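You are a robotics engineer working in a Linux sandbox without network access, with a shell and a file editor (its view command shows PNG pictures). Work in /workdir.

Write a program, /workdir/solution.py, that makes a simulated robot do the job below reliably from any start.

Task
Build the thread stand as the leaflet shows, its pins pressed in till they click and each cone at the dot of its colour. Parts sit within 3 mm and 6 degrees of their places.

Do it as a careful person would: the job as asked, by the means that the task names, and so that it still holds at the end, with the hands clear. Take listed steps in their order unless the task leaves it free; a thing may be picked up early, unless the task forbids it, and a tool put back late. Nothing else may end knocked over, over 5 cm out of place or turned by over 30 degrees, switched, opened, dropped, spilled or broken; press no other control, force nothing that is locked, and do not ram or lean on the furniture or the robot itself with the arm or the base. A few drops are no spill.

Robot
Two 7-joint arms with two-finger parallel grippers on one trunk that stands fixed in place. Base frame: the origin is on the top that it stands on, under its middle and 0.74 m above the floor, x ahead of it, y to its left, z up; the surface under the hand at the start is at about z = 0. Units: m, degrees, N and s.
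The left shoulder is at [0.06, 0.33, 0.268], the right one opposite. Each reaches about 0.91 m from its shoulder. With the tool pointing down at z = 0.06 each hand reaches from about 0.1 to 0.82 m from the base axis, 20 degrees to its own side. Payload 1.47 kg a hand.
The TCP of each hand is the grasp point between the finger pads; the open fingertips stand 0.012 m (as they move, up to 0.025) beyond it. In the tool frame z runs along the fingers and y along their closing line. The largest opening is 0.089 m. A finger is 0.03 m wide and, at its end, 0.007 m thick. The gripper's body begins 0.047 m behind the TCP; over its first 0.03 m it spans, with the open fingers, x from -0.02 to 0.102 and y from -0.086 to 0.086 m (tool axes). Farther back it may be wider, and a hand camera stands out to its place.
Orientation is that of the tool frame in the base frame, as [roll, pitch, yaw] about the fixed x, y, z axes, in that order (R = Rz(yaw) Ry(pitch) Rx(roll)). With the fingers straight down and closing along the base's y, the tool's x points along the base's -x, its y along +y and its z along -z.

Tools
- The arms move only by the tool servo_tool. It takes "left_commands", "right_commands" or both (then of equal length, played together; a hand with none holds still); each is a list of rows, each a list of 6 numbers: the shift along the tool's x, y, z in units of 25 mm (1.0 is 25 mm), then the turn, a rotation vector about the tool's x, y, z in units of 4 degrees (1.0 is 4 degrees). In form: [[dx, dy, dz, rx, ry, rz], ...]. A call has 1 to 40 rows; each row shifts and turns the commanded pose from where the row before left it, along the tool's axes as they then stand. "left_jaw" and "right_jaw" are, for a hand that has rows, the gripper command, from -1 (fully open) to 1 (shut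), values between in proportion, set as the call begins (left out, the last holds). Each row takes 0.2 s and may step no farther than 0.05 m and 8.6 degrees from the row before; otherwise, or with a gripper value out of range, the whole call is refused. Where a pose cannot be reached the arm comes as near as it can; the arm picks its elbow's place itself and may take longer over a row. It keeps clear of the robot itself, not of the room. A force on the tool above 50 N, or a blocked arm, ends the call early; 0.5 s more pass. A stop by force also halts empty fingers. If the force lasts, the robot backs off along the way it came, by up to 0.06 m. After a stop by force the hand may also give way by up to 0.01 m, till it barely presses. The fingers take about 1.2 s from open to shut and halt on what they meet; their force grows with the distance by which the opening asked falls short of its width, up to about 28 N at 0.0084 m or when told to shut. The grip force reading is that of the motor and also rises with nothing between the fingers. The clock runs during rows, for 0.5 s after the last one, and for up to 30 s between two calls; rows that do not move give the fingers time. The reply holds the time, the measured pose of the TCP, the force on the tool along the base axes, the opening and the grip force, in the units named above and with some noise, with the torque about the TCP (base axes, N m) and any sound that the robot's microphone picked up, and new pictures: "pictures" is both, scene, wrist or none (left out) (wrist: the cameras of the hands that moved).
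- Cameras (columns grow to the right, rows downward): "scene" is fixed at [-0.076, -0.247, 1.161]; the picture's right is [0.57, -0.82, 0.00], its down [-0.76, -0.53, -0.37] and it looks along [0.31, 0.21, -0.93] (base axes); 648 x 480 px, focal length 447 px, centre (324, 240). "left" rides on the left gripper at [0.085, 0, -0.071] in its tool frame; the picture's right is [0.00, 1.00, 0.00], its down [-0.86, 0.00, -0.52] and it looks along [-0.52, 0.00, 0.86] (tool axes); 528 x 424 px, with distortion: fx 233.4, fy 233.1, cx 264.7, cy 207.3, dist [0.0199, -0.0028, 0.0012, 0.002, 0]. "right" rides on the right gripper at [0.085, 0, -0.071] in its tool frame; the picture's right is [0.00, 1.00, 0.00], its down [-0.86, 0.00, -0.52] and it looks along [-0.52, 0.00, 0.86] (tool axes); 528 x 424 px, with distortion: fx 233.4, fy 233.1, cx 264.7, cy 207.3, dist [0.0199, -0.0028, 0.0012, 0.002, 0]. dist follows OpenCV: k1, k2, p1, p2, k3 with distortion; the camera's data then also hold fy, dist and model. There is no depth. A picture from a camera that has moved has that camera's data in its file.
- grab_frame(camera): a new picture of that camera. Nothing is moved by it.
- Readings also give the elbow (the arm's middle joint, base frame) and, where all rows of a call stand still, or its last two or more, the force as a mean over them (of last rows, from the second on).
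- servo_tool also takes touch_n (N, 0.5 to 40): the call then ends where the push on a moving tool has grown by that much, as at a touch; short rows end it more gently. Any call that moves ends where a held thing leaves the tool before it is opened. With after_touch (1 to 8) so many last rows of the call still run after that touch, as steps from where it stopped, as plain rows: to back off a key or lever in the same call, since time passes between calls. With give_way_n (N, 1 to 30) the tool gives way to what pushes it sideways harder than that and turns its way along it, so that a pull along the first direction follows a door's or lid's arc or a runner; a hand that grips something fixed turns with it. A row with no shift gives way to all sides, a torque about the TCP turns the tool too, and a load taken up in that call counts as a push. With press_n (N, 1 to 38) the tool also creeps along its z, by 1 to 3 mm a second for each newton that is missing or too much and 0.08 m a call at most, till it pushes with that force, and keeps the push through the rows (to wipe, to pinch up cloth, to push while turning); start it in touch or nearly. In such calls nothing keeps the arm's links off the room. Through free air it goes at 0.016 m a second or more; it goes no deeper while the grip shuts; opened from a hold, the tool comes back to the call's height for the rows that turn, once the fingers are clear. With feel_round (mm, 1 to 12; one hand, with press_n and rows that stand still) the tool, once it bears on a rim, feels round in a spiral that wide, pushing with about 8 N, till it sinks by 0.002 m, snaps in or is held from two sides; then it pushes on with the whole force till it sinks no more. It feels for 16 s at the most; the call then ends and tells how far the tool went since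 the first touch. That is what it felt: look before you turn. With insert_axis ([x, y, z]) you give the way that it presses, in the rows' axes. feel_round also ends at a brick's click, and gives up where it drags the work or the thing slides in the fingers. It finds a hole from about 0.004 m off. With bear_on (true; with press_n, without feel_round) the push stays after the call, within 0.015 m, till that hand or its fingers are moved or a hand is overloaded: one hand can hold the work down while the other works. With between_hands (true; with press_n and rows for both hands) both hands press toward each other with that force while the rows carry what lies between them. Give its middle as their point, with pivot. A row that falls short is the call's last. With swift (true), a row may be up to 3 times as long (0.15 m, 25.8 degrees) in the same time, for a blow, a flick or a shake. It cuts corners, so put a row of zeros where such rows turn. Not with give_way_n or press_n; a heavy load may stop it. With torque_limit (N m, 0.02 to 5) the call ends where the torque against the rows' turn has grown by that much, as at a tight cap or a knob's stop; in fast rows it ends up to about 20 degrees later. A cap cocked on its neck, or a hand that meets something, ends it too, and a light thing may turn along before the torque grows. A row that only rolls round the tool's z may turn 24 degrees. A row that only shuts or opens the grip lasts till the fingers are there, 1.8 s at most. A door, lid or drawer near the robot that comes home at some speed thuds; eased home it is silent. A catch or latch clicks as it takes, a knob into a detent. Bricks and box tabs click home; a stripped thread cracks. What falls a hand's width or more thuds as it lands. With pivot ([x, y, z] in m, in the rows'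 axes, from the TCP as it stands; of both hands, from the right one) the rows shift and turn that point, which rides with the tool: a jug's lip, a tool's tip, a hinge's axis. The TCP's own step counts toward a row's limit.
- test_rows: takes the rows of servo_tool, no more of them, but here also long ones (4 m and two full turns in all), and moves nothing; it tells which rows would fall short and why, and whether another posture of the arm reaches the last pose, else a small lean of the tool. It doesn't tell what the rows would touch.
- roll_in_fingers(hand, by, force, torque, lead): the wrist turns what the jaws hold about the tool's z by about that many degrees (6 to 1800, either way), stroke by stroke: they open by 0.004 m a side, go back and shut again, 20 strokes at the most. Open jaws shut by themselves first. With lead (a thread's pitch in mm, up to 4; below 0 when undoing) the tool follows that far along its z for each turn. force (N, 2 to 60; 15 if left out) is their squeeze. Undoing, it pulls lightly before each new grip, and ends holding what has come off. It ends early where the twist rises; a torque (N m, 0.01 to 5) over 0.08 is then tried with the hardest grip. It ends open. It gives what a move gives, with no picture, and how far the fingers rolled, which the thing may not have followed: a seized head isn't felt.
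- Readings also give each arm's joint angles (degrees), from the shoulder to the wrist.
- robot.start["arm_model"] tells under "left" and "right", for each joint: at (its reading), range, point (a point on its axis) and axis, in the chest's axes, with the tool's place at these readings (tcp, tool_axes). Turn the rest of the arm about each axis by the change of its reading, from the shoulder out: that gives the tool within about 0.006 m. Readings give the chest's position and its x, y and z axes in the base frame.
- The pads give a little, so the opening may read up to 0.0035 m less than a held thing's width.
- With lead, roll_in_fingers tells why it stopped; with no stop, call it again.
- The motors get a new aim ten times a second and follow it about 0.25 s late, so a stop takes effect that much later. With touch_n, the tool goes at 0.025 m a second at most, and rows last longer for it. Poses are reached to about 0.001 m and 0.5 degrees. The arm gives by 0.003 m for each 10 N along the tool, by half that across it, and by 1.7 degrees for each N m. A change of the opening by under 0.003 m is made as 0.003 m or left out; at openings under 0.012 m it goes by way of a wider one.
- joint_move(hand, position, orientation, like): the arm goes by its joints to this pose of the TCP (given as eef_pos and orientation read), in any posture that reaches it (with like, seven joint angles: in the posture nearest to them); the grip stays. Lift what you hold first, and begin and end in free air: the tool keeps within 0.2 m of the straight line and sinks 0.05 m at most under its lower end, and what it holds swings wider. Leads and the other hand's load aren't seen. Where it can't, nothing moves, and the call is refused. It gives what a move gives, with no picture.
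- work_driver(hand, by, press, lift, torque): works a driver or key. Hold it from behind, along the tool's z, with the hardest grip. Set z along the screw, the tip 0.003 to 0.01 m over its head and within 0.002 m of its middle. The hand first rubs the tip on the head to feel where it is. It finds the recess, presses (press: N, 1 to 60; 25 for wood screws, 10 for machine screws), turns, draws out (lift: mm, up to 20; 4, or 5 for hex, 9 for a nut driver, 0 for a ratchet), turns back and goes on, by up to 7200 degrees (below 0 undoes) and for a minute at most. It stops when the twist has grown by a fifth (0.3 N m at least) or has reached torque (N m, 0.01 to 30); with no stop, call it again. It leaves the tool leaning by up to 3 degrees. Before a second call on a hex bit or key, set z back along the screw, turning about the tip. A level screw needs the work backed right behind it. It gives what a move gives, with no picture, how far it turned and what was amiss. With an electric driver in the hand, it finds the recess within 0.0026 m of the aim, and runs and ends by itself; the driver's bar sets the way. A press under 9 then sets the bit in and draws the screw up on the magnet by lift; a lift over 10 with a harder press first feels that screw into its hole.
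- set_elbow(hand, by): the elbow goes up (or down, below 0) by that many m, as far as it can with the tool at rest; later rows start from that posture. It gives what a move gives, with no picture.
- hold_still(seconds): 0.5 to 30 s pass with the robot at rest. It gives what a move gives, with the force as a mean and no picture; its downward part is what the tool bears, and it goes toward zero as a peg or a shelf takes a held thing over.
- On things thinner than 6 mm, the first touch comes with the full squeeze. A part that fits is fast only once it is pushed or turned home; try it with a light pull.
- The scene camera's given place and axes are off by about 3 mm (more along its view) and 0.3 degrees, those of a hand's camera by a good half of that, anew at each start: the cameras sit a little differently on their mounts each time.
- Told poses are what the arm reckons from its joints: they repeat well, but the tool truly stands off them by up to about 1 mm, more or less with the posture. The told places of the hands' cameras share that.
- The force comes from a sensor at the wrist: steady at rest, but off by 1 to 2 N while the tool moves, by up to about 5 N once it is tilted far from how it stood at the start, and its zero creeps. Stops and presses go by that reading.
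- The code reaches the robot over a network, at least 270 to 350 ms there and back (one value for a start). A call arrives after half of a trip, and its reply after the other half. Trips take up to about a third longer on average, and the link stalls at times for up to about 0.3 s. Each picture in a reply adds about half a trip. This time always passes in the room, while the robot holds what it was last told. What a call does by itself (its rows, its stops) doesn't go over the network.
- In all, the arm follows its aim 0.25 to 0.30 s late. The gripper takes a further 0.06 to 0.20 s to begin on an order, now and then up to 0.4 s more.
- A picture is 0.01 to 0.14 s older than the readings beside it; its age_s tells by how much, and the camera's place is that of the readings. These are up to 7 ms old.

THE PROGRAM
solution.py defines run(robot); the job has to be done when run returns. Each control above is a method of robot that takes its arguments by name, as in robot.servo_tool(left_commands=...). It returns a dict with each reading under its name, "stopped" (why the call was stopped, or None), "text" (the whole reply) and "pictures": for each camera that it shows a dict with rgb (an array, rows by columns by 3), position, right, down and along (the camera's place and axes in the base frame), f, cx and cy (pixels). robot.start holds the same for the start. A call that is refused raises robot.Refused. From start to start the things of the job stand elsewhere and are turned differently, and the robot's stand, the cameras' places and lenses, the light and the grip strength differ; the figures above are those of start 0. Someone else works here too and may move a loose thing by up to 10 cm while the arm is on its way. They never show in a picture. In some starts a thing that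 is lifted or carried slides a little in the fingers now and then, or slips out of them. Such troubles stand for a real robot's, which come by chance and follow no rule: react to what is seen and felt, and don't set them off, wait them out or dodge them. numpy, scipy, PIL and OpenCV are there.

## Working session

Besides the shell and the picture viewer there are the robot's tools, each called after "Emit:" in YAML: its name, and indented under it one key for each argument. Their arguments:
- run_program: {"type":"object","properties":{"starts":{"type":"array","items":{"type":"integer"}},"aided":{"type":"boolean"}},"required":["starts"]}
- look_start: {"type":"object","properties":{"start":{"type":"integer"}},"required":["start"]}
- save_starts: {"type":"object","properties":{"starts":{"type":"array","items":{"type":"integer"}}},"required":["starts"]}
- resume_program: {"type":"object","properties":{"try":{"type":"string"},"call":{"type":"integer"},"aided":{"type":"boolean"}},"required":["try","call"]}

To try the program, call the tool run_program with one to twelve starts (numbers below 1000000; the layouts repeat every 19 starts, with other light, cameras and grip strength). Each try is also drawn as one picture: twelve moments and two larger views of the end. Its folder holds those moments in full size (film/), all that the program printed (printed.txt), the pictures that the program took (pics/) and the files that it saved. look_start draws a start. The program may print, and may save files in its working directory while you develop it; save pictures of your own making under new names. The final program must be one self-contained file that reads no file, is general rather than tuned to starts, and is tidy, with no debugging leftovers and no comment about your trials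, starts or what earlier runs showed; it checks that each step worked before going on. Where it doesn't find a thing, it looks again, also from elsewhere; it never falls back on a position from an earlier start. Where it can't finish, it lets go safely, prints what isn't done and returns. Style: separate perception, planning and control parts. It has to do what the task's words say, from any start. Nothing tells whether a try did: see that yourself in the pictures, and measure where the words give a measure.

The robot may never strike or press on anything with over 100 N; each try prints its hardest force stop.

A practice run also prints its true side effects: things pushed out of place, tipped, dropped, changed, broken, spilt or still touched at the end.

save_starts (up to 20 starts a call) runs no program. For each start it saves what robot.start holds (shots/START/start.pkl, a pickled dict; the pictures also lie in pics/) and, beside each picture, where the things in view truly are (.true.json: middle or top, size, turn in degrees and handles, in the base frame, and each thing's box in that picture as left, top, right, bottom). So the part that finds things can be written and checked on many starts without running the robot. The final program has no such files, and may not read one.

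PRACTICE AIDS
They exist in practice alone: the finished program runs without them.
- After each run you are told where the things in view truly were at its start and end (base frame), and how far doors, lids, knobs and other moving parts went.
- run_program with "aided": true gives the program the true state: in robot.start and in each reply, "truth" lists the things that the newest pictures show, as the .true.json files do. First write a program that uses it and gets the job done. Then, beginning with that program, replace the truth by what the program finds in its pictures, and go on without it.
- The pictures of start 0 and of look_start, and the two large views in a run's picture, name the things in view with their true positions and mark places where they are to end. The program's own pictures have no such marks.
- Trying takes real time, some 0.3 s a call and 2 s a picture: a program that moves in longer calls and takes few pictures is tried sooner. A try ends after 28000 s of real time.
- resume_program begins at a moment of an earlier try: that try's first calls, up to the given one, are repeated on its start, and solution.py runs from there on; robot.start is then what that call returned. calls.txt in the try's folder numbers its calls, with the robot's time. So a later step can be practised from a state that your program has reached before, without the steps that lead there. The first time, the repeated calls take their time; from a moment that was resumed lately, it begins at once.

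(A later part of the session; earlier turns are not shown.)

Emit:
run_program:
  starts: [88,89,90,91,92,93,94,95,96,97,98,99]

```text
start 88: the program ran to its end; ended at 1221 s after 563 calls; force stops 0; side effects: none; picture: runs/019_start88/film.png
truly, at the start (base frame, m): thread stand base middle [0.274, -0.051, 0.024], turned -164.0 degrees; felt pad middle [0.195, 0.37, 0.013], turned -90.0 degrees; cone holder middle [0.392, 0.494, 0.02], turned -148.0 degrees; blue overlocking cone middle [0.17, -0.332, 0.064], turned 0.0 degrees; felt pad middle [0.195, 0.26, 0.013], turned -90.0 degrees; cone holder middle [0.37, 0.348, 0.029], turned -90.0 degrees; green overlocking cone middle [0.288, -0.365, 0.064], turned 8.0 degrees; felt pad middle [0.283, 0.37, 0.013], turned -90.0 degrees; cone holder middle [0.37, 0.281, 0.029], turned -90.0 degrees; red overlocking cone middle [0.215, -0.261, 0.064], turned -89.0 degrees; felt pad middle [0.283, 0.26, 0.013], turned -90.0 degrees; cone holder middle [0.37, 0.214, 0.029], turned -90.0 degrees; yellow overlocking cone middle [0.356, -0.259, 0.064], turned -151.0 degrees; guide mast middle [0.441, -0.327, 0.109], turned -89.0 degrees; thread guide middle [0.318, -0.45, 0.023], turned 1.0 degrees; spool pin middle [0.45, 0.415, 0.057], turned -90.0 degrees
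truly, at the end (base frame, m): thread stand base middle [0.274, -0.051, 0.024], turned -164.0 degrees; felt pad middle [0.223, -0.071, 0.021], turned 149.0 degrees; blue overlocking cone middle [0.404, -0.017, 0.08], turned -85.0 degrees; felt pad middle [0.329, -0.041, 0.021], turned 146.0 degrees; green overlocking cone middle [0.328, -0.041, 0.08], turned 43.0 degrees; felt pad middle [0.147, -0.093, 0.021], turned 145.0 degrees; red overlocking cone middle [0.224, -0.071, 0.08], turned 68.0 degrees; felt pad middle [0.405, -0.019, 0.021], turned -88.0 degrees; yellow overlocking cone middle [0.147, -0.093, 0.08], turned -115.0 degrees; guide mast middle [0.276, -0.057, 0.117], turned 16.0 degrees; thread guide middle [0.276, -0.057, 0.214], turned 16.0 degrees; thread stand leaflet middle [0.595, 0.388, 0.133], turned -91.0 degrees; pin board middle [0.315, 0.315, 0.019], turned -90.0 degrees; cone board middle [0.316, -0.349, 0.02], turned -89.0 degrees
spool pin 3: the spool pin has slipped out of the left hand
cone holder 1: the fingers did not close on the cone holder
cone holder 1: a cone holder is not where it was
The thread stand is built. cpu 77

start 89: the program ran to its end; ended at 575 s after 255 calls; force stops 0; side effects: none; picture: runs/019_start89/film.png
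truly, at the start (base frame, m): thread stand base middle [0.31, -0.17, 0.024], turned -90.0 degrees; felt pad middle [0.245, 0.22, 0.013], turned -90.0 degrees; cone holder middle [0.421, 0.351, 0.02], turned -51.0 degrees; felt pad middle [0.245, 0.11, 0.013], turned -90.0 degrees; cone holder middle [0.42, 0.198, 0.029], turned -90.0 degrees; green overlocking cone middle [0.325, -0.52, 0.064], turned 3.0 degrees; felt pad middle [0.333, 0.22, 0.013], turned -90.0 degrees; cone holder middle [0.42, 0.131, 0.029], turned -90.0 degrees; red overlocking cone middle [0.227, -0.401, 0.064], turned -68.0 degrees; felt pad middle [0.333, 0.11, 0.013], turned -90.0 degrees; cone holder middle [0.42, 0.064, 0.029], turned -90.0 degrees; yellow overlocking cone middle [0.349, -0.416, 0.064], turned -148.0 degrees; guide mast middle [0.49, -0.485, 0.109], turned -90.0 degrees; thread guide middle [0.365, -0.606, 0.023], turned 0.0 degrees; spool pin middle [0.5, 0.265, 0.057], turned -90.0 degrees; spool pin middle [0.5, 0.198, 0.057], turned -90.0 degrees
truly, at the end (base frame, m): thread stand base middle [0.31, -0.17, 0.024], turned -90.0 degrees; felt pad middle [0.244, 0.22, 0.013], turned -90.0 degrees; cone holder middle [0.421, 0.351, 0.02], turned -51.0 degrees; blue overlocking cone middle [0.099, -0.497, 0.055], turned -132.0 degrees; felt pad middle [0.315, -0.115, 0.021], turned -139.0 degrees; cone holder middle [0.419, 0.198, 0.029], turned -90.0 degrees; green overlocking cone middle [0.325, -0.52, 0.064], turned 3.0 degrees; felt pad middle [0.315, -0.226, 0.021], turned -136.0 degrees; cone holder middle [0.42, 0.131, 0.029], turned -90.0 degrees; red overlocking cone middle [0.227, -0.401, 0.064], turned -68.0 degrees; felt pad middle [0.315, -0.035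, 0.021], turned -120.0 degrees; cone holder middle [0.42, 0.064, 0.029], turned -90.0 degrees; yellow overlocking cone middle [0.349, -0.416, 0.064], turned -148.0 degrees; guide mast middle [0.49, -0.485, 0.109], turned -90.0 degrees; thread guide middle [0.365, -0.606, 0.023], turned 0.0 degrees; spool pin middle [0.316, -0.305, 0.065], turned -120.0 degrees
felt pad 4: neither hand can get at the felt pad
felt pad 4: neither hand can get at the felt pad
felt pad 4: neither hand can get at the felt pad
Giving up: 10 attempts at the felt pad 4 have failed. Not done: felt pad 4, cone holder 1, cone holder 2, cone cpu 52

start 90: the program ran to its end; ended at 497 s after 225 calls; force stops 0; side effects: none; picture: runs/019_start90/film.png
truly, at the start (base frame, m): thread stand base middle [0.252, -0.008, 0.024], turned 133.0 degrees; felt pad middle [0.245, 0.37, 0.013], turned -90.0 degrees; cone holder middle [0.484, 0.498, 0.02], turned 126.0 degrees; blue overlocking cone middle [0.237, -0.389, 0.064], turned 17.0 degrees; felt pad middle [0.245, 0.26, 0.013], turned -90.0 degrees; cone holder middle [0.42, 0.348, 0.029], turned -90.0 degrees; green overlocking cone middle [0.335, -0.375, 0.064], turned 46.0 degrees; felt pad middle [0.333, 0.37, 0.013], turned -90.0 degrees; cone holder middle [0.42, 0.281, 0.029], turned -90.0 degrees; red overlocking cone middle [0.252, -0.259, 0.064], turned -87.0 degrees; felt pad middle [0.333, 0.26, 0.013], turned -90.0 degrees; cone holder middle [0.42, 0.214, 0.029], turned -90.0 degrees; yellow overlocking cone middle [0.346, -0.277, 0.064], turned 74.0 degrees; guide mast middle [0.481, -0.315, 0.109], turned -87.0 degrees; thread guide middle [0.266, -0.468, 0.022], turned 12.0 degrees; spool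 pin middle [0.5, 0.415, 0.057], turned -90.0 degrees
truly, at the end (base frame, m): thread stand base middle [0.252, -0.008, 0.024], turned 133.0 degrees; felt pad middle [0.246, 0.37, 0.013], turned -90.0 degrees; cone holder middle [0.484, 0.498, 0.02], turned 126.0 degrees; blue overlocking cone middle [0.237, -0.389, 0.064], turned 17.0 degrees; felt pad middle [0.286, -0.052, 0.021], turned 107.0 degrees; cone holder middle [0.421, 0.348, 0.029], turned -90.0 degrees; green overlocking cone middle [0.335, -0.375, 0.064], turned 46.0 degrees; felt pad middle [0.334, 0.37, 0.013], turned -90.0 degrees; cone holder middle [0.421, 0.281, 0.029], turned -90.0 degrees; red overlocking cone middle [0.252, -0.259, 0.064], turned -87.0 degrees; felt pad middle [0.341, -0.11, 0.021], turned -128.0 degrees; cone holder middle [0.421, 0.214, 0.029], turned -90.0 degrees; yellow overlocking cone middle [0.346, -0.277, 0.064], turned 74.0 degrees; guide mast middle [0.481, -0.315, 0.109], turned -87.0 degrees; thread guide middle [0.266, -0.468, 0.022], turned 12.0 degrees; spool pin middle [0.156, 0.086, 0.066], turned -157.0 degrees
felt pad 3: neither hand can get at the felt pad
felt pad 3: neither hand can get at the felt pad
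felt pad 3: neither hand can get at the felt pad
Giving up: 10 attempts at the felt pad 3 have failed. Not done: felt pad 3, felt pad 4, cone holder 1, cone ho cpu 36

start 91: the program ran to its end; ended at 422 s after 204 calls; force stops 0; side effects: none; picture: runs/019_start91/film.png
truly, at the start (base frame, m): thread stand base middle [0.293, 0.103, 0.024], turned 171.0 degrees; felt pad middle [0.245, 0.52, 0.013], turned -90.0 degrees; cone holder middle [0.461, 0.662, 0.02], turned 76.0 degrees; blue overlocking cone middle [0.091, -0.181, 0.055], turned 112.0 degrees; felt pad middle [0.245, 0.41, 0.013], turned -90.0 degrees; cone holder middle [0.42, 0.498, 0.029], turned -90.0 degrees; green overlocking cone middle [0.375, -0.215, 0.064], turned -90.0 degrees; felt pad middle [0.333, 0.52, 0.013], turned -90.0 degrees; cone holder middle [0.42, 0.431, 0.029], turned -90.0 degrees; red overlocking cone middle [0.18, -0.002, 0.022], turned 84.0 degrees; felt pad middle [0.333, 0.41, 0.013], turned -90.0 degrees; cone holder middle [0.42, 0.364, 0.029], turned -90.0 degrees; yellow overlocking cone middle [0.395, -0.095, 0.064], turned 131.0 degrees; guide mast middle [0.49, -0.185, 0.109], turned -90.0 degrees; thread guide middle [0.365, -0.306, 0.023], turned 0.0 degrees; spool pin middle [0.5, 0.565, 0.057], turned -90.0 degrees
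truly, at the end (base frame, m): thread stand base middle [0.293, 0.103, 0.024], turned 171.0 degrees; felt pad middle [0.245, 0.52, 0.013], turned -90.0 degrees; cone holder middle [0.461, 0.662, 0.02], turned 76.0 degrees; blue overlocking cone middle [0.091, -0.181, 0.055], turned 112.0 degrees; felt pad middle [0.346, 0.089, 0.021], turned -1.0 degrees; cone holder middle [0.42, 0.498, 0.029], turned -90.0 degrees; green overlocking cone middle [0.375, -0.215, 0.064], turned -90.0 degrees; felt pad middle [0.237, 0.105, 0.021], turned -137.0 degrees; cone holder middle [0.42, 0.431, 0.029], turned -90.0 degrees; red overlocking cone middle [0.18, -0.002, 0.022], turned 84.0 degrees; felt pad middle [0.426, 0.076, 0.021], turned -143.0 degrees; cone holder middle [0.42, 0.364, 0.029], turned -90.0 degrees; yellow overlocking cone middle [0.395, -0.095, 0.064], turned 131.0 degrees; guide mast middle [0.49, -0.185, 0.109], turned -90.0 degrees; thread guide middle [0.365, -0.306, 0.023], turned 0.0 degrees; spool pin middle [0.159, 0.116, 0.066], turned -179.0 degrees
felt pad 4: neither hand can get at the felt pad
felt pad 4: neither hand can get at the felt pad
felt pad 4: neither hand can get at the felt pad
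Giving up: 10 attempts at the felt pad 4 have failed. Not done: felt pad 4, cone holder 1, cone holder 2, cone cpu 26

start 92: the program ran to its end; ended at 941 s after 457 calls; force stops 0; side effects: none; picture: runs/019_start92/film.png
truly, at the start (base frame, m): thread stand base middle [0.26, -0.172, 0.024], turned 85.0 degrees; felt pad middle [0.245, 0.22, 0.013], turned -90.0 degrees; cone holder middle [0.47, 0.386, 0.02], turned 67.0 degrees; blue overlocking cone middle [0.231, -0.529, 0.064], turned 43.0 degrees; felt pad middle [0.245, 0.11, 0.013], turned -90.0 degrees; cone holder middle [0.42, 0.198, 0.029], turned -90.0 degrees; green overlocking cone middle [0.347, -0.536, 0.064], turned 89.0 degrees; felt pad middle [0.333, 0.22, 0.013], turned -90.0 degrees; cone holder middle [0.42, 0.131, 0.029], turned -90.0 degrees; red overlocking cone middle [0.23, -0.419, 0.064], turned -79.0 degrees; felt pad middle [0.333, 0.11, 0.013], turned -90.0 degrees; cone holder middle [0.42, 0.064, 0.029], turned -90.0 degrees; yellow overlocking cone middle [0.339, -0.403, 0.064], turned 25.0 degrees; guide mast middle [0.49, -0.485, 0.109], turned -90.0 degrees; thread guide middle [0.365, -0.606, 0.023], turned 0.0 degrees; spool pin middle [0.5, 0.265, 0.057], turned -90.0 degrees
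truly, at the end (base frame, m): thread stand base middle [0.26, -0.172, 0.024], turned 85.0 degrees; felt pad middle [0.259, -0.117, 0.021], turned -150.0 degrees; blue overlocking cone middle [0.241, -0.307, 0.08], turned 167.0 degrees; felt pad middle [0.241, -0.307, 0.021], turned -146.0 degrees; green overlocking cone middle [0.25, -0.225, 0.08], turned 133.0 degrees; felt pad middle [0.266, -0.037, 0.021], turned -127.0 degrees; red overlocking cone middle [0.259, -0.116, 0.08], turned 146.0 degrees; felt pad middle [0.249, -0.226, 0.021], turned -144.0 degrees; yellow overlocking cone middle [0.265, -0.037, 0.08], turned 110.0 degrees; guide mast middle [0.254, -0.172, 0.117], turned -95.0 degrees; thread guide middle [0.253, -0.172, 0.214], turned 85.0 degrees; thread stand leaflet middle [0.651, 0.22, 0.133], turned -90.0 degrees; pin board middle [0.364, 0.165, 0.019], turned -90.0 degrees
The thread stand is built. cpu 54

start 93: the program ran to its end; ended at 1038 s after 486 calls; force stops 0; side effects: none; picture: runs/019_start93/film.png
truly, at the start (base frame, m): thread stand base middle [0.318, -0.128, 0.024], turned 16.0 degrees; felt pad middle [0.245, 0.217, 0.013], turned -90.0 degrees; cone holder middle [0.435, 0.395, 0.02], turned -145.0 degrees; blue overlocking cone middle [0.258, -0.547, 0.064], turned -50.0 degrees; felt pad middle [0.245, 0.107, 0.013], turned -90.0 degrees; cone holder middle [0.42, 0.196, 0.029], turned -90.0 degrees; green overlocking cone middle [0.371, -0.514, 0.064], turned -88.0 degrees; felt pad middle [0.333, 0.218, 0.013], turned -90.0 degrees; cone holder middle [0.42, 0.129, 0.029], turned -90.0 degrees; red overlocking cone middle [0.257, -0.419, 0.064], turned -88.0 degrees; felt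 pad middle [0.333, 0.108, 0.013], turned -90.0 degrees; cone holder middle [0.42, 0.062, 0.029], turned -90.0 degrees; yellow overlocking cone middle [0.406, -0.415, 0.064], turned -175.0 degrees; guide mast middle [0.484, -0.48, 0.109], turned -88.0 degrees; thread guide middle [0.365, -0.606, 0.023], turned 2.0 degrees; spool pin middle [0.499, 0.264, 0.057], turned -90.0 degrees
truly, at the end (base frame, m): thread stand base middle [0.318, -0.128, 0.024], turned 16.0 degrees; felt pad middle [0.446, -0.085, 0.021], turned 3.0 degrees; blue overlocking cone middle [0.187, -0.159, 0.08], turned 25.0 degrees; felt pad middle [0.187, -0.158, 0.021], turned -155.0 degrees; green overlocking cone middle [0.264, -0.137, 0.08], turned -30.0 degrees; felt pad middle [0.369, -0.107, 0.021], turned -151.0 degrees; red overlocking cone middle [0.37, -0.108, 0.08], turned -9.0 degrees; felt pad middle [0.264, -0.136, 0.021], turned -132.0 degrees; yellow overlocking cone middle [0.447, -0.087, 0.08], turned -159.0 degrees; guide mast middle [0.317, -0.122, 0.117], turned -164.0 degrees; thread guide middle [0.317, -0.122, 0.214], turned 16.0 degrees; thread stand leaflet middle [0.64, 0.225, 0.133], turned -90.0 degrees; pin board middle [0.362, 0.164, 0.019], turned -90.0 degrees; cone board middle [0.36, -0.504, 0.02], turned -87.0 degrees
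cone 3: the cone has slipped out of the right hand
mast: the mast has slipped out of the right hand
The thread stand is built. cpu 57

start 94: the program ran to its end; ended at 407 s after 189 calls; force stops 0; side effects: none; picture: runs/019_start94/film.png
truly, at the start (base frame, m): thread stand base middle [0.26, -0.12, 0.024], turned -90.0 degrees; felt pad middle [0.195, 0.27, 0.013], turned -90.0 degrees; cone holder middle [0.37, 0.315, 0.029], turned -90.0 degrees; blue overlocking cone middle [0.215, -0.453, 0.064], turned 165.0 degrees; felt pad middle [0.195, 0.16, 0.013], turned -90.0 degrees; cone holder middle [0.37, 0.248, 0.029], turned -90.0 degrees; green overlocking cone middle [0.321, -0.488, 0.064], turned -124.0 degrees; felt pad middle [0.283, 0.27, 0.013], turned -90.0 degrees; cone holder middle [0.397, 0.416, 0.02], turned 154.0 degrees; red overlocking cone middle [0.215, -0.365, 0.064], turned -90.0 degrees; felt pad middle [0.283, 0.16, 0.013], turned -90.0 degrees; cone holder middle [0.37, 0.114, 0.029], turned -90.0 degrees; yellow overlocking cone middle [0.286, -0.334, 0.064], turned -1.0 degrees; guide mast middle [0.44, -0.435, 0.109], turned -90.0 degrees; thread guide middle [0.315, -0.556, 0.023], turned 0.0 degrees; spool pin middle [0.45, 0.315, 0.057], turned -90.0 degrees
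truly, at the end (base frame, m): thread stand base middle [0.26, -0.12, 0.024], turned -90.0 degrees; felt pad middle [0.195, 0.27, 0.013], turned -90.0 degrees; cone holder middle [0.37, 0.315, 0.029], turned -90.0 degrees; blue overlocking cone middle [0.215, -0.453, 0.064], turned 165.0 degrees; felt pad middle [0.266, -0.064, 0.021], turned -102.0 degrees; cone holder middle [0.37, 0.248, 0.029], turned -90.0 degrees; green overlocking cone middle [0.321, -0.488, 0.064], turned -124.0 degrees; felt pad middle [0.283, 0.27, 0.013], turned -90.0 degrees; red overlocking cone middle [0.215, -0.365, 0.064], turned -90.0 degrees; felt pad middle [0.266, 0.014, 0.021], turned -60.0 degrees; cone holder middle [0.37, 0.114, 0.029], turned -90.0 degrees; yellow overlocking cone middle [0.286, -0.334, 0.064], turned -1.0 degrees; guide mast middle [0.44, -0.435, 0.109], turned -90.0 degrees; thread guide middle [0.315, -0.556, 0.023], turned 0.0 degrees; spool pin middle [0.266, -0.255, 0.066], turned -140.0 degrees; spool pin middle [0.266, -0.176, 0.066], turned -160.0 degrees
felt pad 3: neither hand can get at the felt pad
felt pad 3: neither hand can get at the felt pad
felt pad 3: neither hand can get at the felt pad
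Giving up: 10 attempts at the felt pad 3 have failed. Not done: felt pad 3, felt pad 4, cone holder 1, cone ho cpu 32

start 95: the program ran to its end; ended at 1108 s after 477 calls; force stops 0; side effects: none; picture: runs/019_start95/film.png
truly, at the start (base frame, m): thread stand base middle [0.245, -0.028, 0.024], turned -18.0 degrees; felt pad middle [0.245, 0.32, 0.013], turned -90.0 degrees; cone holder middle [0.42, 0.365, 0.029], turned -90.0 degrees; blue overlocking cone middle [0.142, -0.42, 0.022], turned -79.0 degrees; felt pad middle [0.245, 0.21, 0.013], turned -90.0 degrees; cone holder middle [0.42, 0.298, 0.029], turned -90.0 degrees; green overlocking cone middle [0.375, -0.415, 0.064], turned -90.0 degrees; felt pad middle [0.333, 0.32, 0.013], turned -90.0 degrees; cone holder middle [0.474, 0.454, 0.02], turned -111.0 degrees; red overlocking cone middle [0.265, -0.315, 0.064], turned -90.0 degrees; felt pad middle [0.333, 0.21, 0.013], turned -90.0 degrees; cone holder middle [0.42, 0.164, 0.029], turned -90.0 degrees; yellow overlocking cone middle [0.378, -0.345, 0.064], turned 93.0 degrees; guide mast middle [0.49, -0.385, 0.109], turned -90.0 degrees; thread guide middle [0.266, -0.526, 0.022], turned 18.0 degrees; spool pin middle [0.5, 0.365, 0.057], turned -90.0 degrees
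truly, at the end (base frame, m): thread stand base middle [0.245, -0.028, 0.024], turned -18.0 degrees; felt pad middle [0.375, -0.065, 0.021], turned -11.0 degrees; blue overlocking cone middle [0.12, 0.021, 0.08], turned -23.0 degrees; felt pad middle [0.118, 0.02, 0.021], turned 113.0 degrees; green overlocking cone middle [0.193, -0.003, 0.08], turned -27.0 degrees; felt pad middle [0.299, -0.04, 0.021], turned -145.0 degrees; red overlocking cone middle [0.297, -0.038, 0.08], turned -68.0 degrees; felt pad middle [0.195, -0.005, 0.021], turned -147.0 degrees; yellow overlocking cone middle [0.375, -0.062, 0.08], turned 114.0 degrees; guide mast middle [0.246, -0.022, 0.117], turned -18.0 degrees; thread guide middle [0.247, -0.022, 0.214], turned 161.0 degrees; cone board middle [0.365, -0.405, 0.02], turned -90.0 degrees; thread stand leaflet middle [0.652, 0.312, 0.133], turned -90.0 degrees; pin board middle [0.365, 0.265, 0.019], turned -90.0 degrees
spool pin 1: the spool pin is not between the fingers
guide: the right arm has come to a posture that does not serve
The thread stand is built. cpu 83

start 96: the program ran to its end; ended at 953 s after 454 calls; force stops 0; side effects: none; picture: runs/019_start96/film.png
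truly, at the start (base frame, m): thread stand base middle [0.302, -0.102, 0.024], turned -17.0 degrees; felt pad middle [0.245, 0.27, 0.013], turned -90.0 degrees; cone holder middle [0.42, 0.315, 0.029], turned -90.0 degrees; felt pad middle [0.245, 0.16, 0.013], turned -90.0 degrees; cone holder middle [0.42, 0.248, 0.029], turned -90.0 degrees; green overlocking cone middle [0.345, -0.503, 0.064], turned 37.0 degrees; felt pad middle [0.333, 0.27, 0.013], turned -90.0 degrees; cone holder middle [0.471, 0.413, 0.02], turned -160.0 degrees; red overlocking cone middle [0.23, -0.368, 0.064], turned -47.0 degrees; felt pad middle [0.333, 0.16, 0.013], turned -90.0 degrees; cone holder middle [0.42, 0.114, 0.029], turned -90.0 degrees; yellow overlocking cone middle [0.387, -0.391, 0.064], turned 0.0 degrees; guide mast middle [0.481, -0.434, 0.109], turned -88.0 degrees; thread guide middle [0.338, -0.588, 0.022], turned 174.0 degrees; spool pin middle [0.5, 0.315, 0.057], turned -90.0 degrees; spool pin middle [0.5, 0.248, 0.057], turned -90.0 degrees
truly, at the end (base frame, m): thread stand base middle [0.302, -0.102, 0.024], turned -17.0 degrees; felt pad middle [0.433, -0.136, 0.021], turned 10.0 degrees; blue overlocking cone middle [0.177, -0.057, 0.08], turned -57.0 degrees; felt pad middle [0.175, -0.055, 0.021], turned -144.0 degrees; green overlocking cone middle [0.251, -0.081, 0.08], turned 99.0 degrees; felt pad middle [0.356, -0.112, 0.021], turned -146.0 degrees; red overlocking cone middle [0.356, -0.114, 0.08], turned 136.0 degrees; felt pad middle [0.251, -0.08, 0.021], turned -87.0 degrees; yellow overlocking cone middle [0.432, -0.137, 0.08], turned 42.0 degrees; guide mast middle [0.303, -0.096, 0.117], turned -17.0 degrees; thread guide middle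 [0.303, -0.096, 0.214], turned 162.0 degrees; thread stand leaflet middle [0.64, 0.275, 0.133], turned -90.0 degrees; pin board middle [0.362, 0.215, 0.019], turned -90.0 degrees; cone board middle [0.356, -0.457, 0.02], turned -88.0 degrees
felt pad 2: the felt pad is not between the fingers
felt pad 2: a felt pad is not where it was
The thread stand is built. cpu 46

start 97: the program ran to its end; ended at 1022 s after 485 calls; force stops 0; side effects: none; picture: runs/019_start97/film.png
truly, at the start (base frame, m): thread stand base middle [0.282, -0.069, 0.024], turned 139.0 degrees; felt pad middle [0.245, 0.32, 0.013], turned -90.0 degrees; cone holder middle [0.42, 0.365, 0.029], turned -90.0 degrees; blue overlocking cone middle [0.205, -0.422, 0.064], turned 26.0 degrees; felt pad middle [0.245, 0.21, 0.013], turned -90.0 degrees; cone holder middle [0.494, 0.461, 0.02], turned -133.0 degrees; green overlocking cone middle [0.329, -0.419, 0.064], turned -59.0 degrees; felt pad middle [0.333, 0.32, 0.013], turned -90.0 degrees; cone holder middle [0.42, 0.231, 0.029], turned -90.0 degrees; red overlocking cone middle [0.256, -0.314, 0.064], turned -89.0 degrees; felt pad middle [0.333, 0.21, 0.013], turned -90.0 degrees; cone holder middle [0.42, 0.164, 0.029], turned -90.0 degrees; yellow overlocking cone middle [0.389, -0.328, 0.064], turned -136.0 degrees; guide mast middle [0.482, -0.379, 0.109], turned -89.0 degrees; thread guide middle [0.301, -0.59, 0.013], turned 9.0 degrees; spool pin middle [0.5, 0.365, 0.057], turned -90.0 degrees
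truly, at the end (base frame, m): thread stand base middle [0.282, -0.069, 0.024], turned 139.0 degrees; blue overlocking cone middle [0.38, -0.162, 0.08], turned -134.0 degrees; green overlocking cone middle [0.32, -0.11, 0.08], turned 0.0 degrees; felt pad middle [0.176, 0.014, 0.021], turned -172.0 degrees; red overlocking cone middle [0.238, -0.04, 0.08], turned 128.0 degrees; felt pad middle [0.381, -0.161, 0.021], turned -91.0 degrees; yellow overlocking cone middle [0.177, 0.014, 0.08], turned -97.0 degrees; thread guide middle [0.279, -0.074, 0.214], turned -41.0 degrees; thread stand leaflet middle [0.644, 0.309, 0.133], turned -90.0 degrees; cone board middle [0.358, -0.402, 0.02], turned -89.0 degrees; pin board middle [0.365, 0.265, 0.019], turned -90.0 degrees
The thread stand is built. cpu 60

start 98: the program ran to its end; ended at 370 s after 166 calls; force stops 0; side effects: none; picture: runs/019_start98/film.png
truly, at the start (base frame, m): thread stand base middle [0.276, -0.054, 0.024], turned -19.0 degrees; felt pad middle [0.195, 0.27, 0.013], turned -90.0 degrees; cone holder middle [0.377, 0.407, 0.02], turned 1.0 degrees; felt pad middle [0.195, 0.16, 0.013], turned -90.0 degrees; cone holder middle [0.37, 0.248, 0.029], turned -90.0 degrees; green overlocking cone middle [0.295, -0.474, 0.064], turned 6.0 degrees; felt pad middle [0.283, 0.27, 0.013], turned -90.0 degrees; cone holder middle [0.37, 0.181, 0.029], turned -90.0 degrees; red overlocking cone middle [0.215, -0.365, 0.064], turned -90.0 degrees; felt pad middle [0.283, 0.16, 0.013], turned -90.0 degrees; cone holder middle [0.37, 0.114, 0.029], turned -90.0 degrees; yellow overlocking cone middle [0.31, -0.374, 0.064], turned 3.0 degrees; guide mast middle [0.44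, -0.435, 0.109], turned -90.0 degrees; thread guide middle [0.315, -0.556, 0.023], turned 0.0 degrees; spool pin middle [0.45, 0.315, 0.057], turned -90.0 degrees; spool pin middle [0.45, 0.248, 0.057], turned -90.0 degrees
truly, at the end (base frame, m): thread stand base middle [0.276, -0.054, 0.024], turned -19.0 degrees; felt pad middle [0.151, -0.005, 0.021], turned -171.0 degrees; blue overlocking cone middle [0.108, -0.449, 0.055], turned 94.0 degrees; felt pad middle [0.194, 0.16, 0.013], turned -90.0 degrees; cone holder middle [0.369, 0.248, 0.029], turned -90.0 degrees; green overlocking cone middle [0.295, -0.474, 0.064], turned 6.0 degrees; felt pad middle [0.282, 0.27, 0.013], turned -90.0 degrees; cone holder middle [0.369, 0.181, 0.029], turned -90.0 degrees; red overlocking cone middle [0.215, -0.365, 0.064], turned -90.0 degrees; felt pad middle [0.282, 0.16, 0.013], turned -90.0 degrees; cone holder middle [0.369, 0.114, 0.029], turned -90.0 degrees; yellow overlocking cone middle [0.31, -0.374, 0.064], turned 3.0 degrees; guide mast middle [0.44, -0.435, 0.109], turned -90.0 degrees; thread guide middle [0.315, -0.556, 0.023], turned 0.0 degrees; spool pin middle [0.406, -0.092, 0.066], turned -109.0 degrees; spool pin middle [0.331, -0.066, 0.066], turned -129.0 degrees
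felt pad 2: neither hand can get at the felt pad
felt pad 2: neither hand can get at the felt pad
felt pad 2: neither hand can get at the felt pad
Giving up: 10 attempts at the felt pad 2 have failed. Not done: felt pad 2, felt pad 3, felt pad 4, cone holde cpu 27

start 99: the program ran to its end; ended at 466 s after 220 calls; force stops 0; side effects: none; picture: runs/019_start99/film.png
truly, at the start (base frame, m): thread stand base middle [0.283, 0.1, 0.024], turned -27.0 degrees; felt pad middle [0.245, 0.52, 0.013], turned -90.0 degrees; cone holder middle [0.49, 0.648, 0.02], turned 57.0 degrees; blue overlocking cone middle [0.116, -0.177, 0.055], turned 108.0 degrees; felt pad middle [0.245, 0.41, 0.013], turned -90.0 degrees; cone holder middle [0.42, 0.498, 0.029], turned -90.0 degrees; green overlocking cone middle [0.375, -0.215, 0.064], turned -90.0 degrees; felt pad middle [0.333, 0.52, 0.013], turned -90.0 degrees; cone holder middle [0.42, 0.431, 0.029], turned -90.0 degrees; red overlocking cone middle [0.234, -0.11, 0.064], turned 77.0 degrees; felt pad middle [0.333, 0.41, 0.013], turned -90.0 degrees; cone holder middle [0.42, 0.364, 0.029], turned -90.0 degrees; yellow overlocking cone middle [0.3, -0.193, 0.064], turned 94.0 degrees; guide mast middle [0.49, -0.185, 0.109], turned -90.0 degrees; thread guide middle [0.365, -0.306, 0.023], turned 0.0 degrees; spool pin middle [0.5, 0.565, 0.057], turned -90.0 degrees
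truly, at the end (base frame, m): thread stand base middle [0.283, 0.1, 0.024], turned -27.0 degrees; felt pad middle [0.237, 0.13, 0.021], turned 43.0 degrees; cone holder middle [0.49, 0.648, 0.02], turned 57.0 degrees; blue overlocking cone middle [0.116, -0.177, 0.055], turned 108.0 degrees; felt pad middle [0.166, 0.167, 0.021], turned -134.0 degrees; cone holder middle [0.419, 0.498, 0.029], turned -90.0 degrees; green overlocking cone middle [0.375, -0.215, 0.064], turned -90.0 degrees; felt pad middle [0.332, 0.52, 0.013], turned -90.0 degrees; cone holder middle [0.419, 0.431, 0.029], turned -90.0 degrees; red overlocking cone middle [0.234, -0.11, 0.064], turned 77.0 degrees; felt pad middle [0.332, 0.41, 0.013], turned -90.0 degrees; cone holder middle [0.419, 0.364, 0.029], turned -90.0 degrees; yellow overlocking cone middle [0.3, -0.193, 0.064], turned 94.0 degrees; guide mast middle [0.49, -0.185, 0.109], turned -90.0 degrees; thread guide middle [0.365, -0.306, 0.023], turned 0.0 degrees; spool pin middle [0.405, 0.044, 0.065], turned -138.0 degrees
felt pad 3: neither hand can get at the felt pad
felt pad 3: neither hand can get at the felt pad
felt pad 3: neither hand can get at the felt pad
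Giving up: 10 attempts at the felt pad 3 have failed. Not done: felt pad 3, felt pad 4, cone holder 1, cone ho cpu 31
```

```bash
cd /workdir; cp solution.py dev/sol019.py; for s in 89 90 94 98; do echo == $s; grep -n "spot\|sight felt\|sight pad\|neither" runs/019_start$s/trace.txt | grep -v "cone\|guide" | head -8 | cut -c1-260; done
```

```text
== 89
1:   . #0 spot_fixture pin board [363.8 167.2   0. ]
4:   . #2 spot_fixture base [ 313.7 -170.7    0. ]
8:   . #31 spot felt pad/st [333.8 220.5  12.5] s0.94/121; felt pad/st [333.9 110.4  12.6] s0.94/121; felt pad/st [245.8 220.1  13.3] s0.93/84; felt pad/st [245.9 110.3  12.8] s0.93/123
104:   . #176 sight felt pad/st [332.9 110.3  12.6] s0.98/40 d [-1. -0.  0.] up1.00
105:   . #177 sight felt pad/st [333.2 110.3  12.9] s0.93/82 d [ 0.3 -0.   0.3] up1.00
121:   . #195 sight felt pad/st [244.9 110.2  12.9] s0.97/42 d [-0.9 -0.1  0.1] up1.00
122:   . #196 sight felt pad/st [245.1 110.1  13.2] s0.92/85 d [ 0.2 -0.1  0.3] up1.00
138:   . #216 sight felt pad/st [332.8 220.6  12.8] s0.96/41 d [-0.9  0.1  0.3] up1.00
== 90
1:   . #0 spot_fixture pin board [365.2 316.8   0. ]
4:   . #2 spot_fixture base [248.4 -12.5   0. ]
8:   . #31 spot felt pad/st [246.1 260.3  12.7] s0.96/59; felt pad/st [334.2 370.4  12.5] s0.94/119; felt pad/st [334.5 260.4  12.6] s0.92/119; felt pad/st [246.1 370.3  12.5] s0.92/87
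98:   . #153 sight felt pad/st [334.7 260.1  12.6] s0.97/42 d [ 0.2 -0.3  0. ] up1.00
99:   . #154 sight felt pad/st [334.8 259.9  13. ] s0.91/84 d [ 0.1 -0.2  0.5] up1.00
107:   . #169 spot felt pad/st [246.1 260.3  12.7] s0.96/59; felt pad/st [375.1 -65.7  21.3] s0.96/77; felt pad/st [334.2 370.4  12.5] s0.94/119; felt pad/st [246.1 370.3  12.5] s0.92/87
109:   . #171 sight felt pad/st [374.9 -65.3  21.5] s0.88/41 d [-0.2  0.3  0.2] up1.00
110:   . #172 sight felt pad/st [374.8 -65.4  21.3] s0.80/82 d [-0.  -0.  -0.2] up1.00
== 94
1:   . #0 spot_fixture pin board [314.4 213.2   0. ]
4:   . #2 spot_fixture base [ 264.2 -119.7    0. ]
8:   . #30 spot felt pad/st [284.7 269.7  12.2] s0.94/118; felt pad/st [196.6 159.8  12.9] s0.93/96; felt pad/st [196.6 269.9  12.4] s0.92/90; felt pad/st [284.7 159.6  12.7] s0.91/119
99:   . #138 sight felt pad/st [284.8 159.3  12.9] s0.96/42 d [ 0.1 -0.3  0.2] up1.00
100:   . #139 sight felt pad/st [284.8 159.4  13.5] s0.92/83 d [0.  0.1 0.6] up1.00
116:   . #163 sight felt pad/st [196.1 159.5  13.1] s0.92/41 d [-0.5 -0.3  0.2] up1.00
117:   . #164 sight felt pad/st [196.  159.3  13.1] s0.90/83 d [-0.1 -0.2  0.1] up1.00
132:felt pad 3: neither hand can get at the felt pad
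== 98
1:   . #0 spot_fixture pin board [315.  215.4   0. ]
4:   . #2 spot_fixture base [276.1 -47.7   0. ]
8:   . #31 spot felt pad/st [196.6 159.2  11.8] s0.94/91; felt pad/st [196.4 268.9  12.5] s0.92/83; felt pad/st [284.4 269.7  11.6] s0.91/121; felt pad/st [284.8 159.4  11.9] s0.91/116
98:   . #141 sight felt pad/st [194.1 269.6  13. ] s0.95/41 d [-2.3  0.6  0.4] up1.00
99:   . #142 sight felt pad/st [194.2 269.6  13.6] s0.93/83 d [0.1 0.  0.6] up1.00
114:felt pad 2: neither hand can get at the felt pad
115:felt pad 2: neither hand can get at the felt pad
116:felt pad 2: neither hand can get at the felt pad
```

```bash
cd /workdir/dev; cat p4b_grips.py
```

```text
# =====================================================================================
# Planning: the building steps, grips and strokes
# =====================================================================================

CEILING = 0.145  # nothing but the mast and the guide on it reaches this height
STEEPEST = 62  # degrees between the tool and straight down
PLAYS = (0.018, 0.008)  # of open fingers: as a rule, and where there is little room
MEETING_POINTS = (vec(0.36, 0, 0.27), vec(0.3, 0.05, 0.36), vec(0.4, -0.05, 0.42))


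@dataclass
class Step:
    """One part's place on the base: its foot's height when seated, and when it first meets what it goes on.

    A part with a `drop` is let go that far above its seat."""
    kind: Kind
    x: float
    seat: float
    mouth: float
    hue: float = None
    drop: float = 0.0

    @property
    def depth(self):
        return self.mouth - self.seat - self.drop

    @property
    def is_tight(self):
        return self.kind in (PIN, MAST, GUIDE)

    def pose(self, turn=0.0):
        return Pose((self.x, 0, self.seat), rot_z(turn))

    def __str__(self):
        return self.kind.name + (f" {STATIONS.index(self.x) + 1}" if self.x in STATIONS else "")


def building_steps(dot_hues):
    """The leaflet's order. A pad is let go where the palm stops it, and slides down the rest of its pin."""
    return ([Step(PIN, x, 0.017, BOSS_TOP) for x in STATIONS]
            + [Step(PAD, x, 0.017, 0.114, drop=0.03) for x in STATIONS]
            + [Step(HOLDER, x, 0.029, 0.114) for x in STATIONS]
            + [Step(CONE, x, 0.025, 0.114, hue) for x, hue in zip(STATIONS, dot_hues)]
            + [Step(MAST, 0, 0.017, SOCKET_TOP), Step(GUIDE, 0, 0.201, 0.217)])


@dataclass(eq=False)
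class Hold:
    """A place where the finger pads may take a part, in the part's frame; a final one serves to build it in."""
    point: tuple
    width: float
    across: np.ndarray = None
    cost: float = 0.0
    is_final: bool = True


HOLDS = {
    PIN: [Hold((0, 0, 0.052), 0.009), Hold((0, 0, 0.075), 0.009, cost=1)]
         + [Hold((0, 0, z), 0.009, is_final=False) for z in (0.016, 0.032)],
    PAD: [Hold((0, 0, 0.004), 0.054)],
    HOLDER: [Hold((0, 0, 0.029), 0.033), Hold((0, 0, 0.02), 0.034, cost=1)],
    CONE: [Hold((0, 0, 0.082), 0.042), Hold((0, 0, 0.066), 0.046, cost=1), Hold((0, 0, 0.035), 0.052, is_final=False)],
    MAST: [Hold((0, 0, 0.158), 0.008, EX), Hold((0, 0, 0.158), 0.016, EY, 1)]
          + [Hold((0, 0, z), width, across, cost, False)
             for z, cost in ((0.1, 0), (0.05, 1)) for width, across in ((0.008, EX), (0.016, EY))],
    GUIDE: [Hold((0, 0, 0.024), 0.025, EY)]
           + [Hold((side * x, 0, 0.022), width, across, cost, False) for side in (-1, 1)
              for x, cost in ((0.045, 0), (0.09, 2)) for width, across in ((0.025, EY), (0.008, EZ))]}


@dataclass
class Grip:
    """The tool's pose in a part's frame; `play` is how much wider than the part the fingers come to it."""
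    hold: Hold
    pose: Pose
    play: float

    @property
    def opening(self):
        return self.hold.width + self.play

    @property
    def lean(self):
        """Degrees between the tool and straight down while the part is built in."""
        return angle_between(self.pose.axis, -EZ)

    @property
    def is_final(self):
        return self.hold.is_final and self.lean < 55

    @property
    def spheres(self):
        return moved_spheres(self.pose, hand_spheres(self.opening))


def grips_on(thing, level=-1.0, play=PLAYS[0]):
    """The grips that come at a thing from above and keep the fingertips off the level that it rests on."""
    up = thing.pose.R[2]
    for hold in HOLDS[thing.kind]:
        if hold.across is not None:
            closings = [hold.across, -hold.across]
        elif abs(up[2]) > 0.7:
            closings = list(rot_z(np.radians(np.arange(0, 360, 20))) @ thing.pose.R[0] * vec(1, 1, 0))
        else:
            closings = [np.cross(up, EZ), np.cross(EZ, up)]
        for closing in map(unit, closings):
            straight = -EZ if abs(closing[2]) < 0.5 else EY
            for angle in np.radians(np.arange(-180, 180, 15)):
                approach = rot_of(angle * closing) @ straight
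                if angle_between(approach, -up) <= STEEPEST and abs(closing @ up) < 0.4:
                    pose = _tool_on(hold, np.column_stack([np.cross(closing, approach), closing, approach]),
                                    up, (thing.pose @ vec(*hold.point))[2] - level)
                    if pose:
                        yield Grip(hold, pose, play)


def _tool_on(hold, axes, up, height):
    """Puts the hold in the middle of the pads, or as much nearer to their lowest corner as the level asks."""
    tip, (slant, roll, down) = fingertip(hold.width), up @ axes
    height -= abs(roll) * (hold.width / 2 + 0.016)
    for aside in (0.0, 0.008):
        beyond = max(0.012, tip + (0.0015 + (0.015 - aside) * abs(slant) - height) / -down)
        if beyond < tip - 0.002:
            return Pose(hold.point - axes @ vec(-np.sign(slant) * aside, 0, beyond), axes)
    return None


@functools.lru_cache(maxsize=None)
def final_grips(kind, hold):
    """The grips that serve to build a part in and lie well away from a hold."""
    return [grip for grip in grips_on(Thing(kind, Pose()))
            if grip.is_final and norm(vec(*grip.hold.point) - hold.point) > 0.03]


def takeovers(kind, grip):
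    """The final grips, best first, with which the other hand can take a part that is held so."""
    held = grip.spheres
    finals = [other for other in final_grips(kind, grip.hold) if -0.77 < other.pose.axis @ grip.pose.axis < 0.94]
    for other in sorted(finals, key=takeover_cost(grip)):
        if gap_between(other.spheres, held) > 0.009:
            yield other


def takeover_cost(grip):
    return lambda other: (other.hold.cost + other.lean / 12
                          + max(angle_between(other.pose.axis, grip.pose.axis) - 100, 0) / 8)


def rests_within_reach(kind, grip):
    """(rank, pose) of each way to put a part down from a grip with the tool not too flat.

    The last resort for a rod is to lean it far over on its foot."""
    closing = grip.pose.R[:, 1]
    rolls = np.arctan2(closing[0], closing[1]) * kind.is_round + vec(0, np.pi)
    ways = [(rank, rest @ Pose(R=rot_z(roll))) for rank, rest in enumerate(kind.rests.values()) for roll in rolls]
    for turn in (rot_of(angle * closing) for angle in (-1.0, 1.0) if kind in SLOTS):
        ways.append((2, Pose(vec(*turn[:2, 2] * -0.55 * kind.height, 0.006), turn)))
    for rank, pose in ways:
        tool = pose @ grip.pose
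        if angle_between(tool.axis, -EZ) <= STEEPEST and abs(tool.R[2, 1]) < 0.3:
            yield rank, pose


def grip_cost(thing, grip):
    """What a grip costs, with the hand-over or the putting down that it calls for."""
    cost = grip.hold.cost + angle_between(thing.pose.R @ grip.pose.axis, -EZ) / 20
    if grip.is_final:
        return cost + grip.lean / 15
    other = next(takeovers(thing.kind, grip), None)
    if other:
        return cost + 4 + takeover_cost(grip)(other)
    return cost + 10 + 5 * min((rank for rank, _ in rests_within_reach(thing.kind, grip)), default=3)


def pick_stroke(thing, grip, cost=0.0):
    """From high up along the tool's axis to the grip, then straight up."""
    at = thing.pose @ grip.pose
    way = max((CEILING + 0.025 - at.p[2]) / -at.axis[2], 0.085)
    lowest = (thing.pose @ thing.kind.hull[:, :3])[:, 2].min() - 0.01
    return Stroke([at.shifted(-way * at.axis), at, at.raised(max(CEILING - lowest, 0.03))],
                  hand_spheres(grip.opening), cost, grip)


def picking_strokes(thing, levels, play, final):
    """The strokes that pick a part up in a grip that is final, or in one that is not."""
    ways = [thing, thing.end_for_end()] if thing.kind is MAST and thing.rest in MAST.rests else [thing]
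    return [pick_stroke(way, grip, grip_cost(way, grip) + 2 * PLAYS.index(play)) for way in ways for level in levels
            for grip in grips_on(way, level, play) if grip.is_final == final]


def shoving_strokes(thing, level, room_at):
    """Strokes in which the shut fingers push a lying part by one end: lengthwise, then aslant towards more room."""
    half, frame, strokes = thing.kind.half_length, frame_of(thing), []
    for turn, length, veer in itertools.product((0, np.pi), (0.005, 0.06, 0.12), (-0.026, 0.026)):
        end = Pose((*frame.p[:2], level), frame.R @ rot_z(turn)) @ Pose((-half, 0, 0))
        path = [vec(-0.012, 0, 0), vec(length, 0, 0), vec(length + 0.037, veer, 0)]
        room = room_at(end @ np.linspace(path[-1], path[-1] + vec(2 * half, -veer, 0), 7) + 0.004 * EZ, level)
        cost = 8 * length + 150 * max(0.028 - room[:2].min(), 0) + 5 * (room.min() < 0.001)
        for heading, depth, edge in ((90, 0.007, 0.0125), (270, 0.007, 0.0125), (0, 0.015, 0.005), (180, 0.015, 0.005)):
            for aside in (0, np.sign(veer) * edge):
                tools = [end @ Pose(point + vec(-depth, aside, fingertip(0) + 0.002), tool_down(heading))
                         for point in path]
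                strokes.append(Stroke([tools[0].raised(CEILING), *tools, tools[-1].raised(CEILING)], hand_spheres(0),
                                      cost + (aside != 0)))
    return strokes


def retreat_from(at):
    """Back along the tool's axis, then up."""
    clear = at.shifted(-0.06 * at.axis)
    return [clear, clear.raised(max(CEILING + 0.03 - clear.p[2], 0.02))]


def put_stroke(goal, grip, rise, cost=0.0):
    """From above down to where the held part stands at `goal`, and away."""
    at = goal @ grip.pose
    return Stroke([at.raised(rise), at, *retreat_from(at)], hand_spheres(grip.opening), cost, grip)


def building_strokes(base, step, grip):
    rise = max(CEILING, step.mouth + 0.04) - step.seat - step.drop
    turns = np.radians(np.arange(0, 360, 20 if step.kind.is_round else 180))
    return [put_stroke((base @ step.pose(turn)).raised(step.drop), grip, rise) for turn in turns]


def resting_strokes(spots, kind, grip):
    """Strokes that put a held part down on one of the spots, at best the way up in which it is built in."""
    return [put_stroke(Pose(spot + 0.003 * EZ, rot_z(turn)) @ pose, grip, CEILING - spot[2], 5 * rank + 0.5 * order)
            for rank, pose in rests_within_reach(kind, grip) for order, spot in enumerate(spots)
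            for turn in np.radians(np.arange(0, 360, 30))]


def meeting_strokes(giver, kind, grip):
    """Pairs of strokes, best first, in which the hands stand in a V and pass a part from one to the other."""
    across = -np.sign(SHOULDER[giver][1]) * EY
    for other in itertools.islice(takeovers(kind, grip), 12):
        down, over = unit(grip.pose.axis + other.pose.axis), unit(grip.pose.axis - other.pose.axis)
        in_part = Pose(grip.hold.point, np.column_stack([np.cross(over, down), over, down]))
        for point, turn in itertools.product(MEETING_POINTS, np.radians([0, -35, 35])):
            part = Pose(point, rot_z(turn) @ np.column_stack([np.cross(across, -EZ), across, -EZ])) @ in_part.inv()
            give, take = part @ grip.pose, part @ other.pose
            yield (Stroke([give, give, give.shifted(-0.08 * give.axis)], None, 0.0, grip),
                   Stroke([take.shifted(-0.11 * take.axis), take], hand_spheres(other.opening), 0.0, other))


def viewing_strokes(target, distance, headings, lean, tool, cost=0.0):
    """Tool poses from which the hand's camera looks at a point."""
    turns = [tool_down(heading, lean) for heading in headings]
    return [Stroke([Pose(target - turn @ (distance * CAMERA_LOOKS + CAMERA_AT), turn)], tool, cost) for turn in turns]


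def watching_strokes(target, eye, is_hidden, tool):
    """Tool poses whose camera sees a point from the side, across the line of sight from another `eye`."""
    turns = [(tool_down(heading, lean), lean) for heading in range(0, 360, 30) for lean in (-25, 5, 28, 55)]
    strokes = []
    for side, slope, distance in itertools.product(range(0, 360, 30), (30, 42, 55), (0.26, 0.34)):
        camera = target + distance * rot_z(np.radians(side)) @ rot_y(np.radians(-slope)) @ EX
        parallax = norm(np.cross(unit(camera - target), unit(eye - target)))
        if parallax > 0.5 and not is_hidden(camera):
            for turn, lean in turns:
                sight = turn.T @ unit(target - camera)
                off_centre = angle_between(sight, CAMERA_LOOKS)
                if off_centre < 33 and sight[0] > -0.55:
                    cost = 4 * (1 - parallax) + 8 * (distance - 0.26) + off_centre / 60 + abs(lean) / 80
                    strokes.append(Stroke([Pose(camera - turn @ CAMERA_AT, turn)], tool, cost))
    return strokes


def parking_strokes(hand, tool, busy):
    """Places above the things and around the own shoulder, at best far from a `busy` point."""
    spots = [SHOULDER[hand] + vec(0.36 * np.cos(a), 0.36 * np.sin(a), 0.12) for a in np.radians(range(-80, 81, 20))]
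    return [Stroke([Pose(spot, tool_down(heading))], tool, 10 * max(0.5 - norm((spot - busy)[:2]), 0))
            for spot in spots for heading in range(0, 360, 60)]
```

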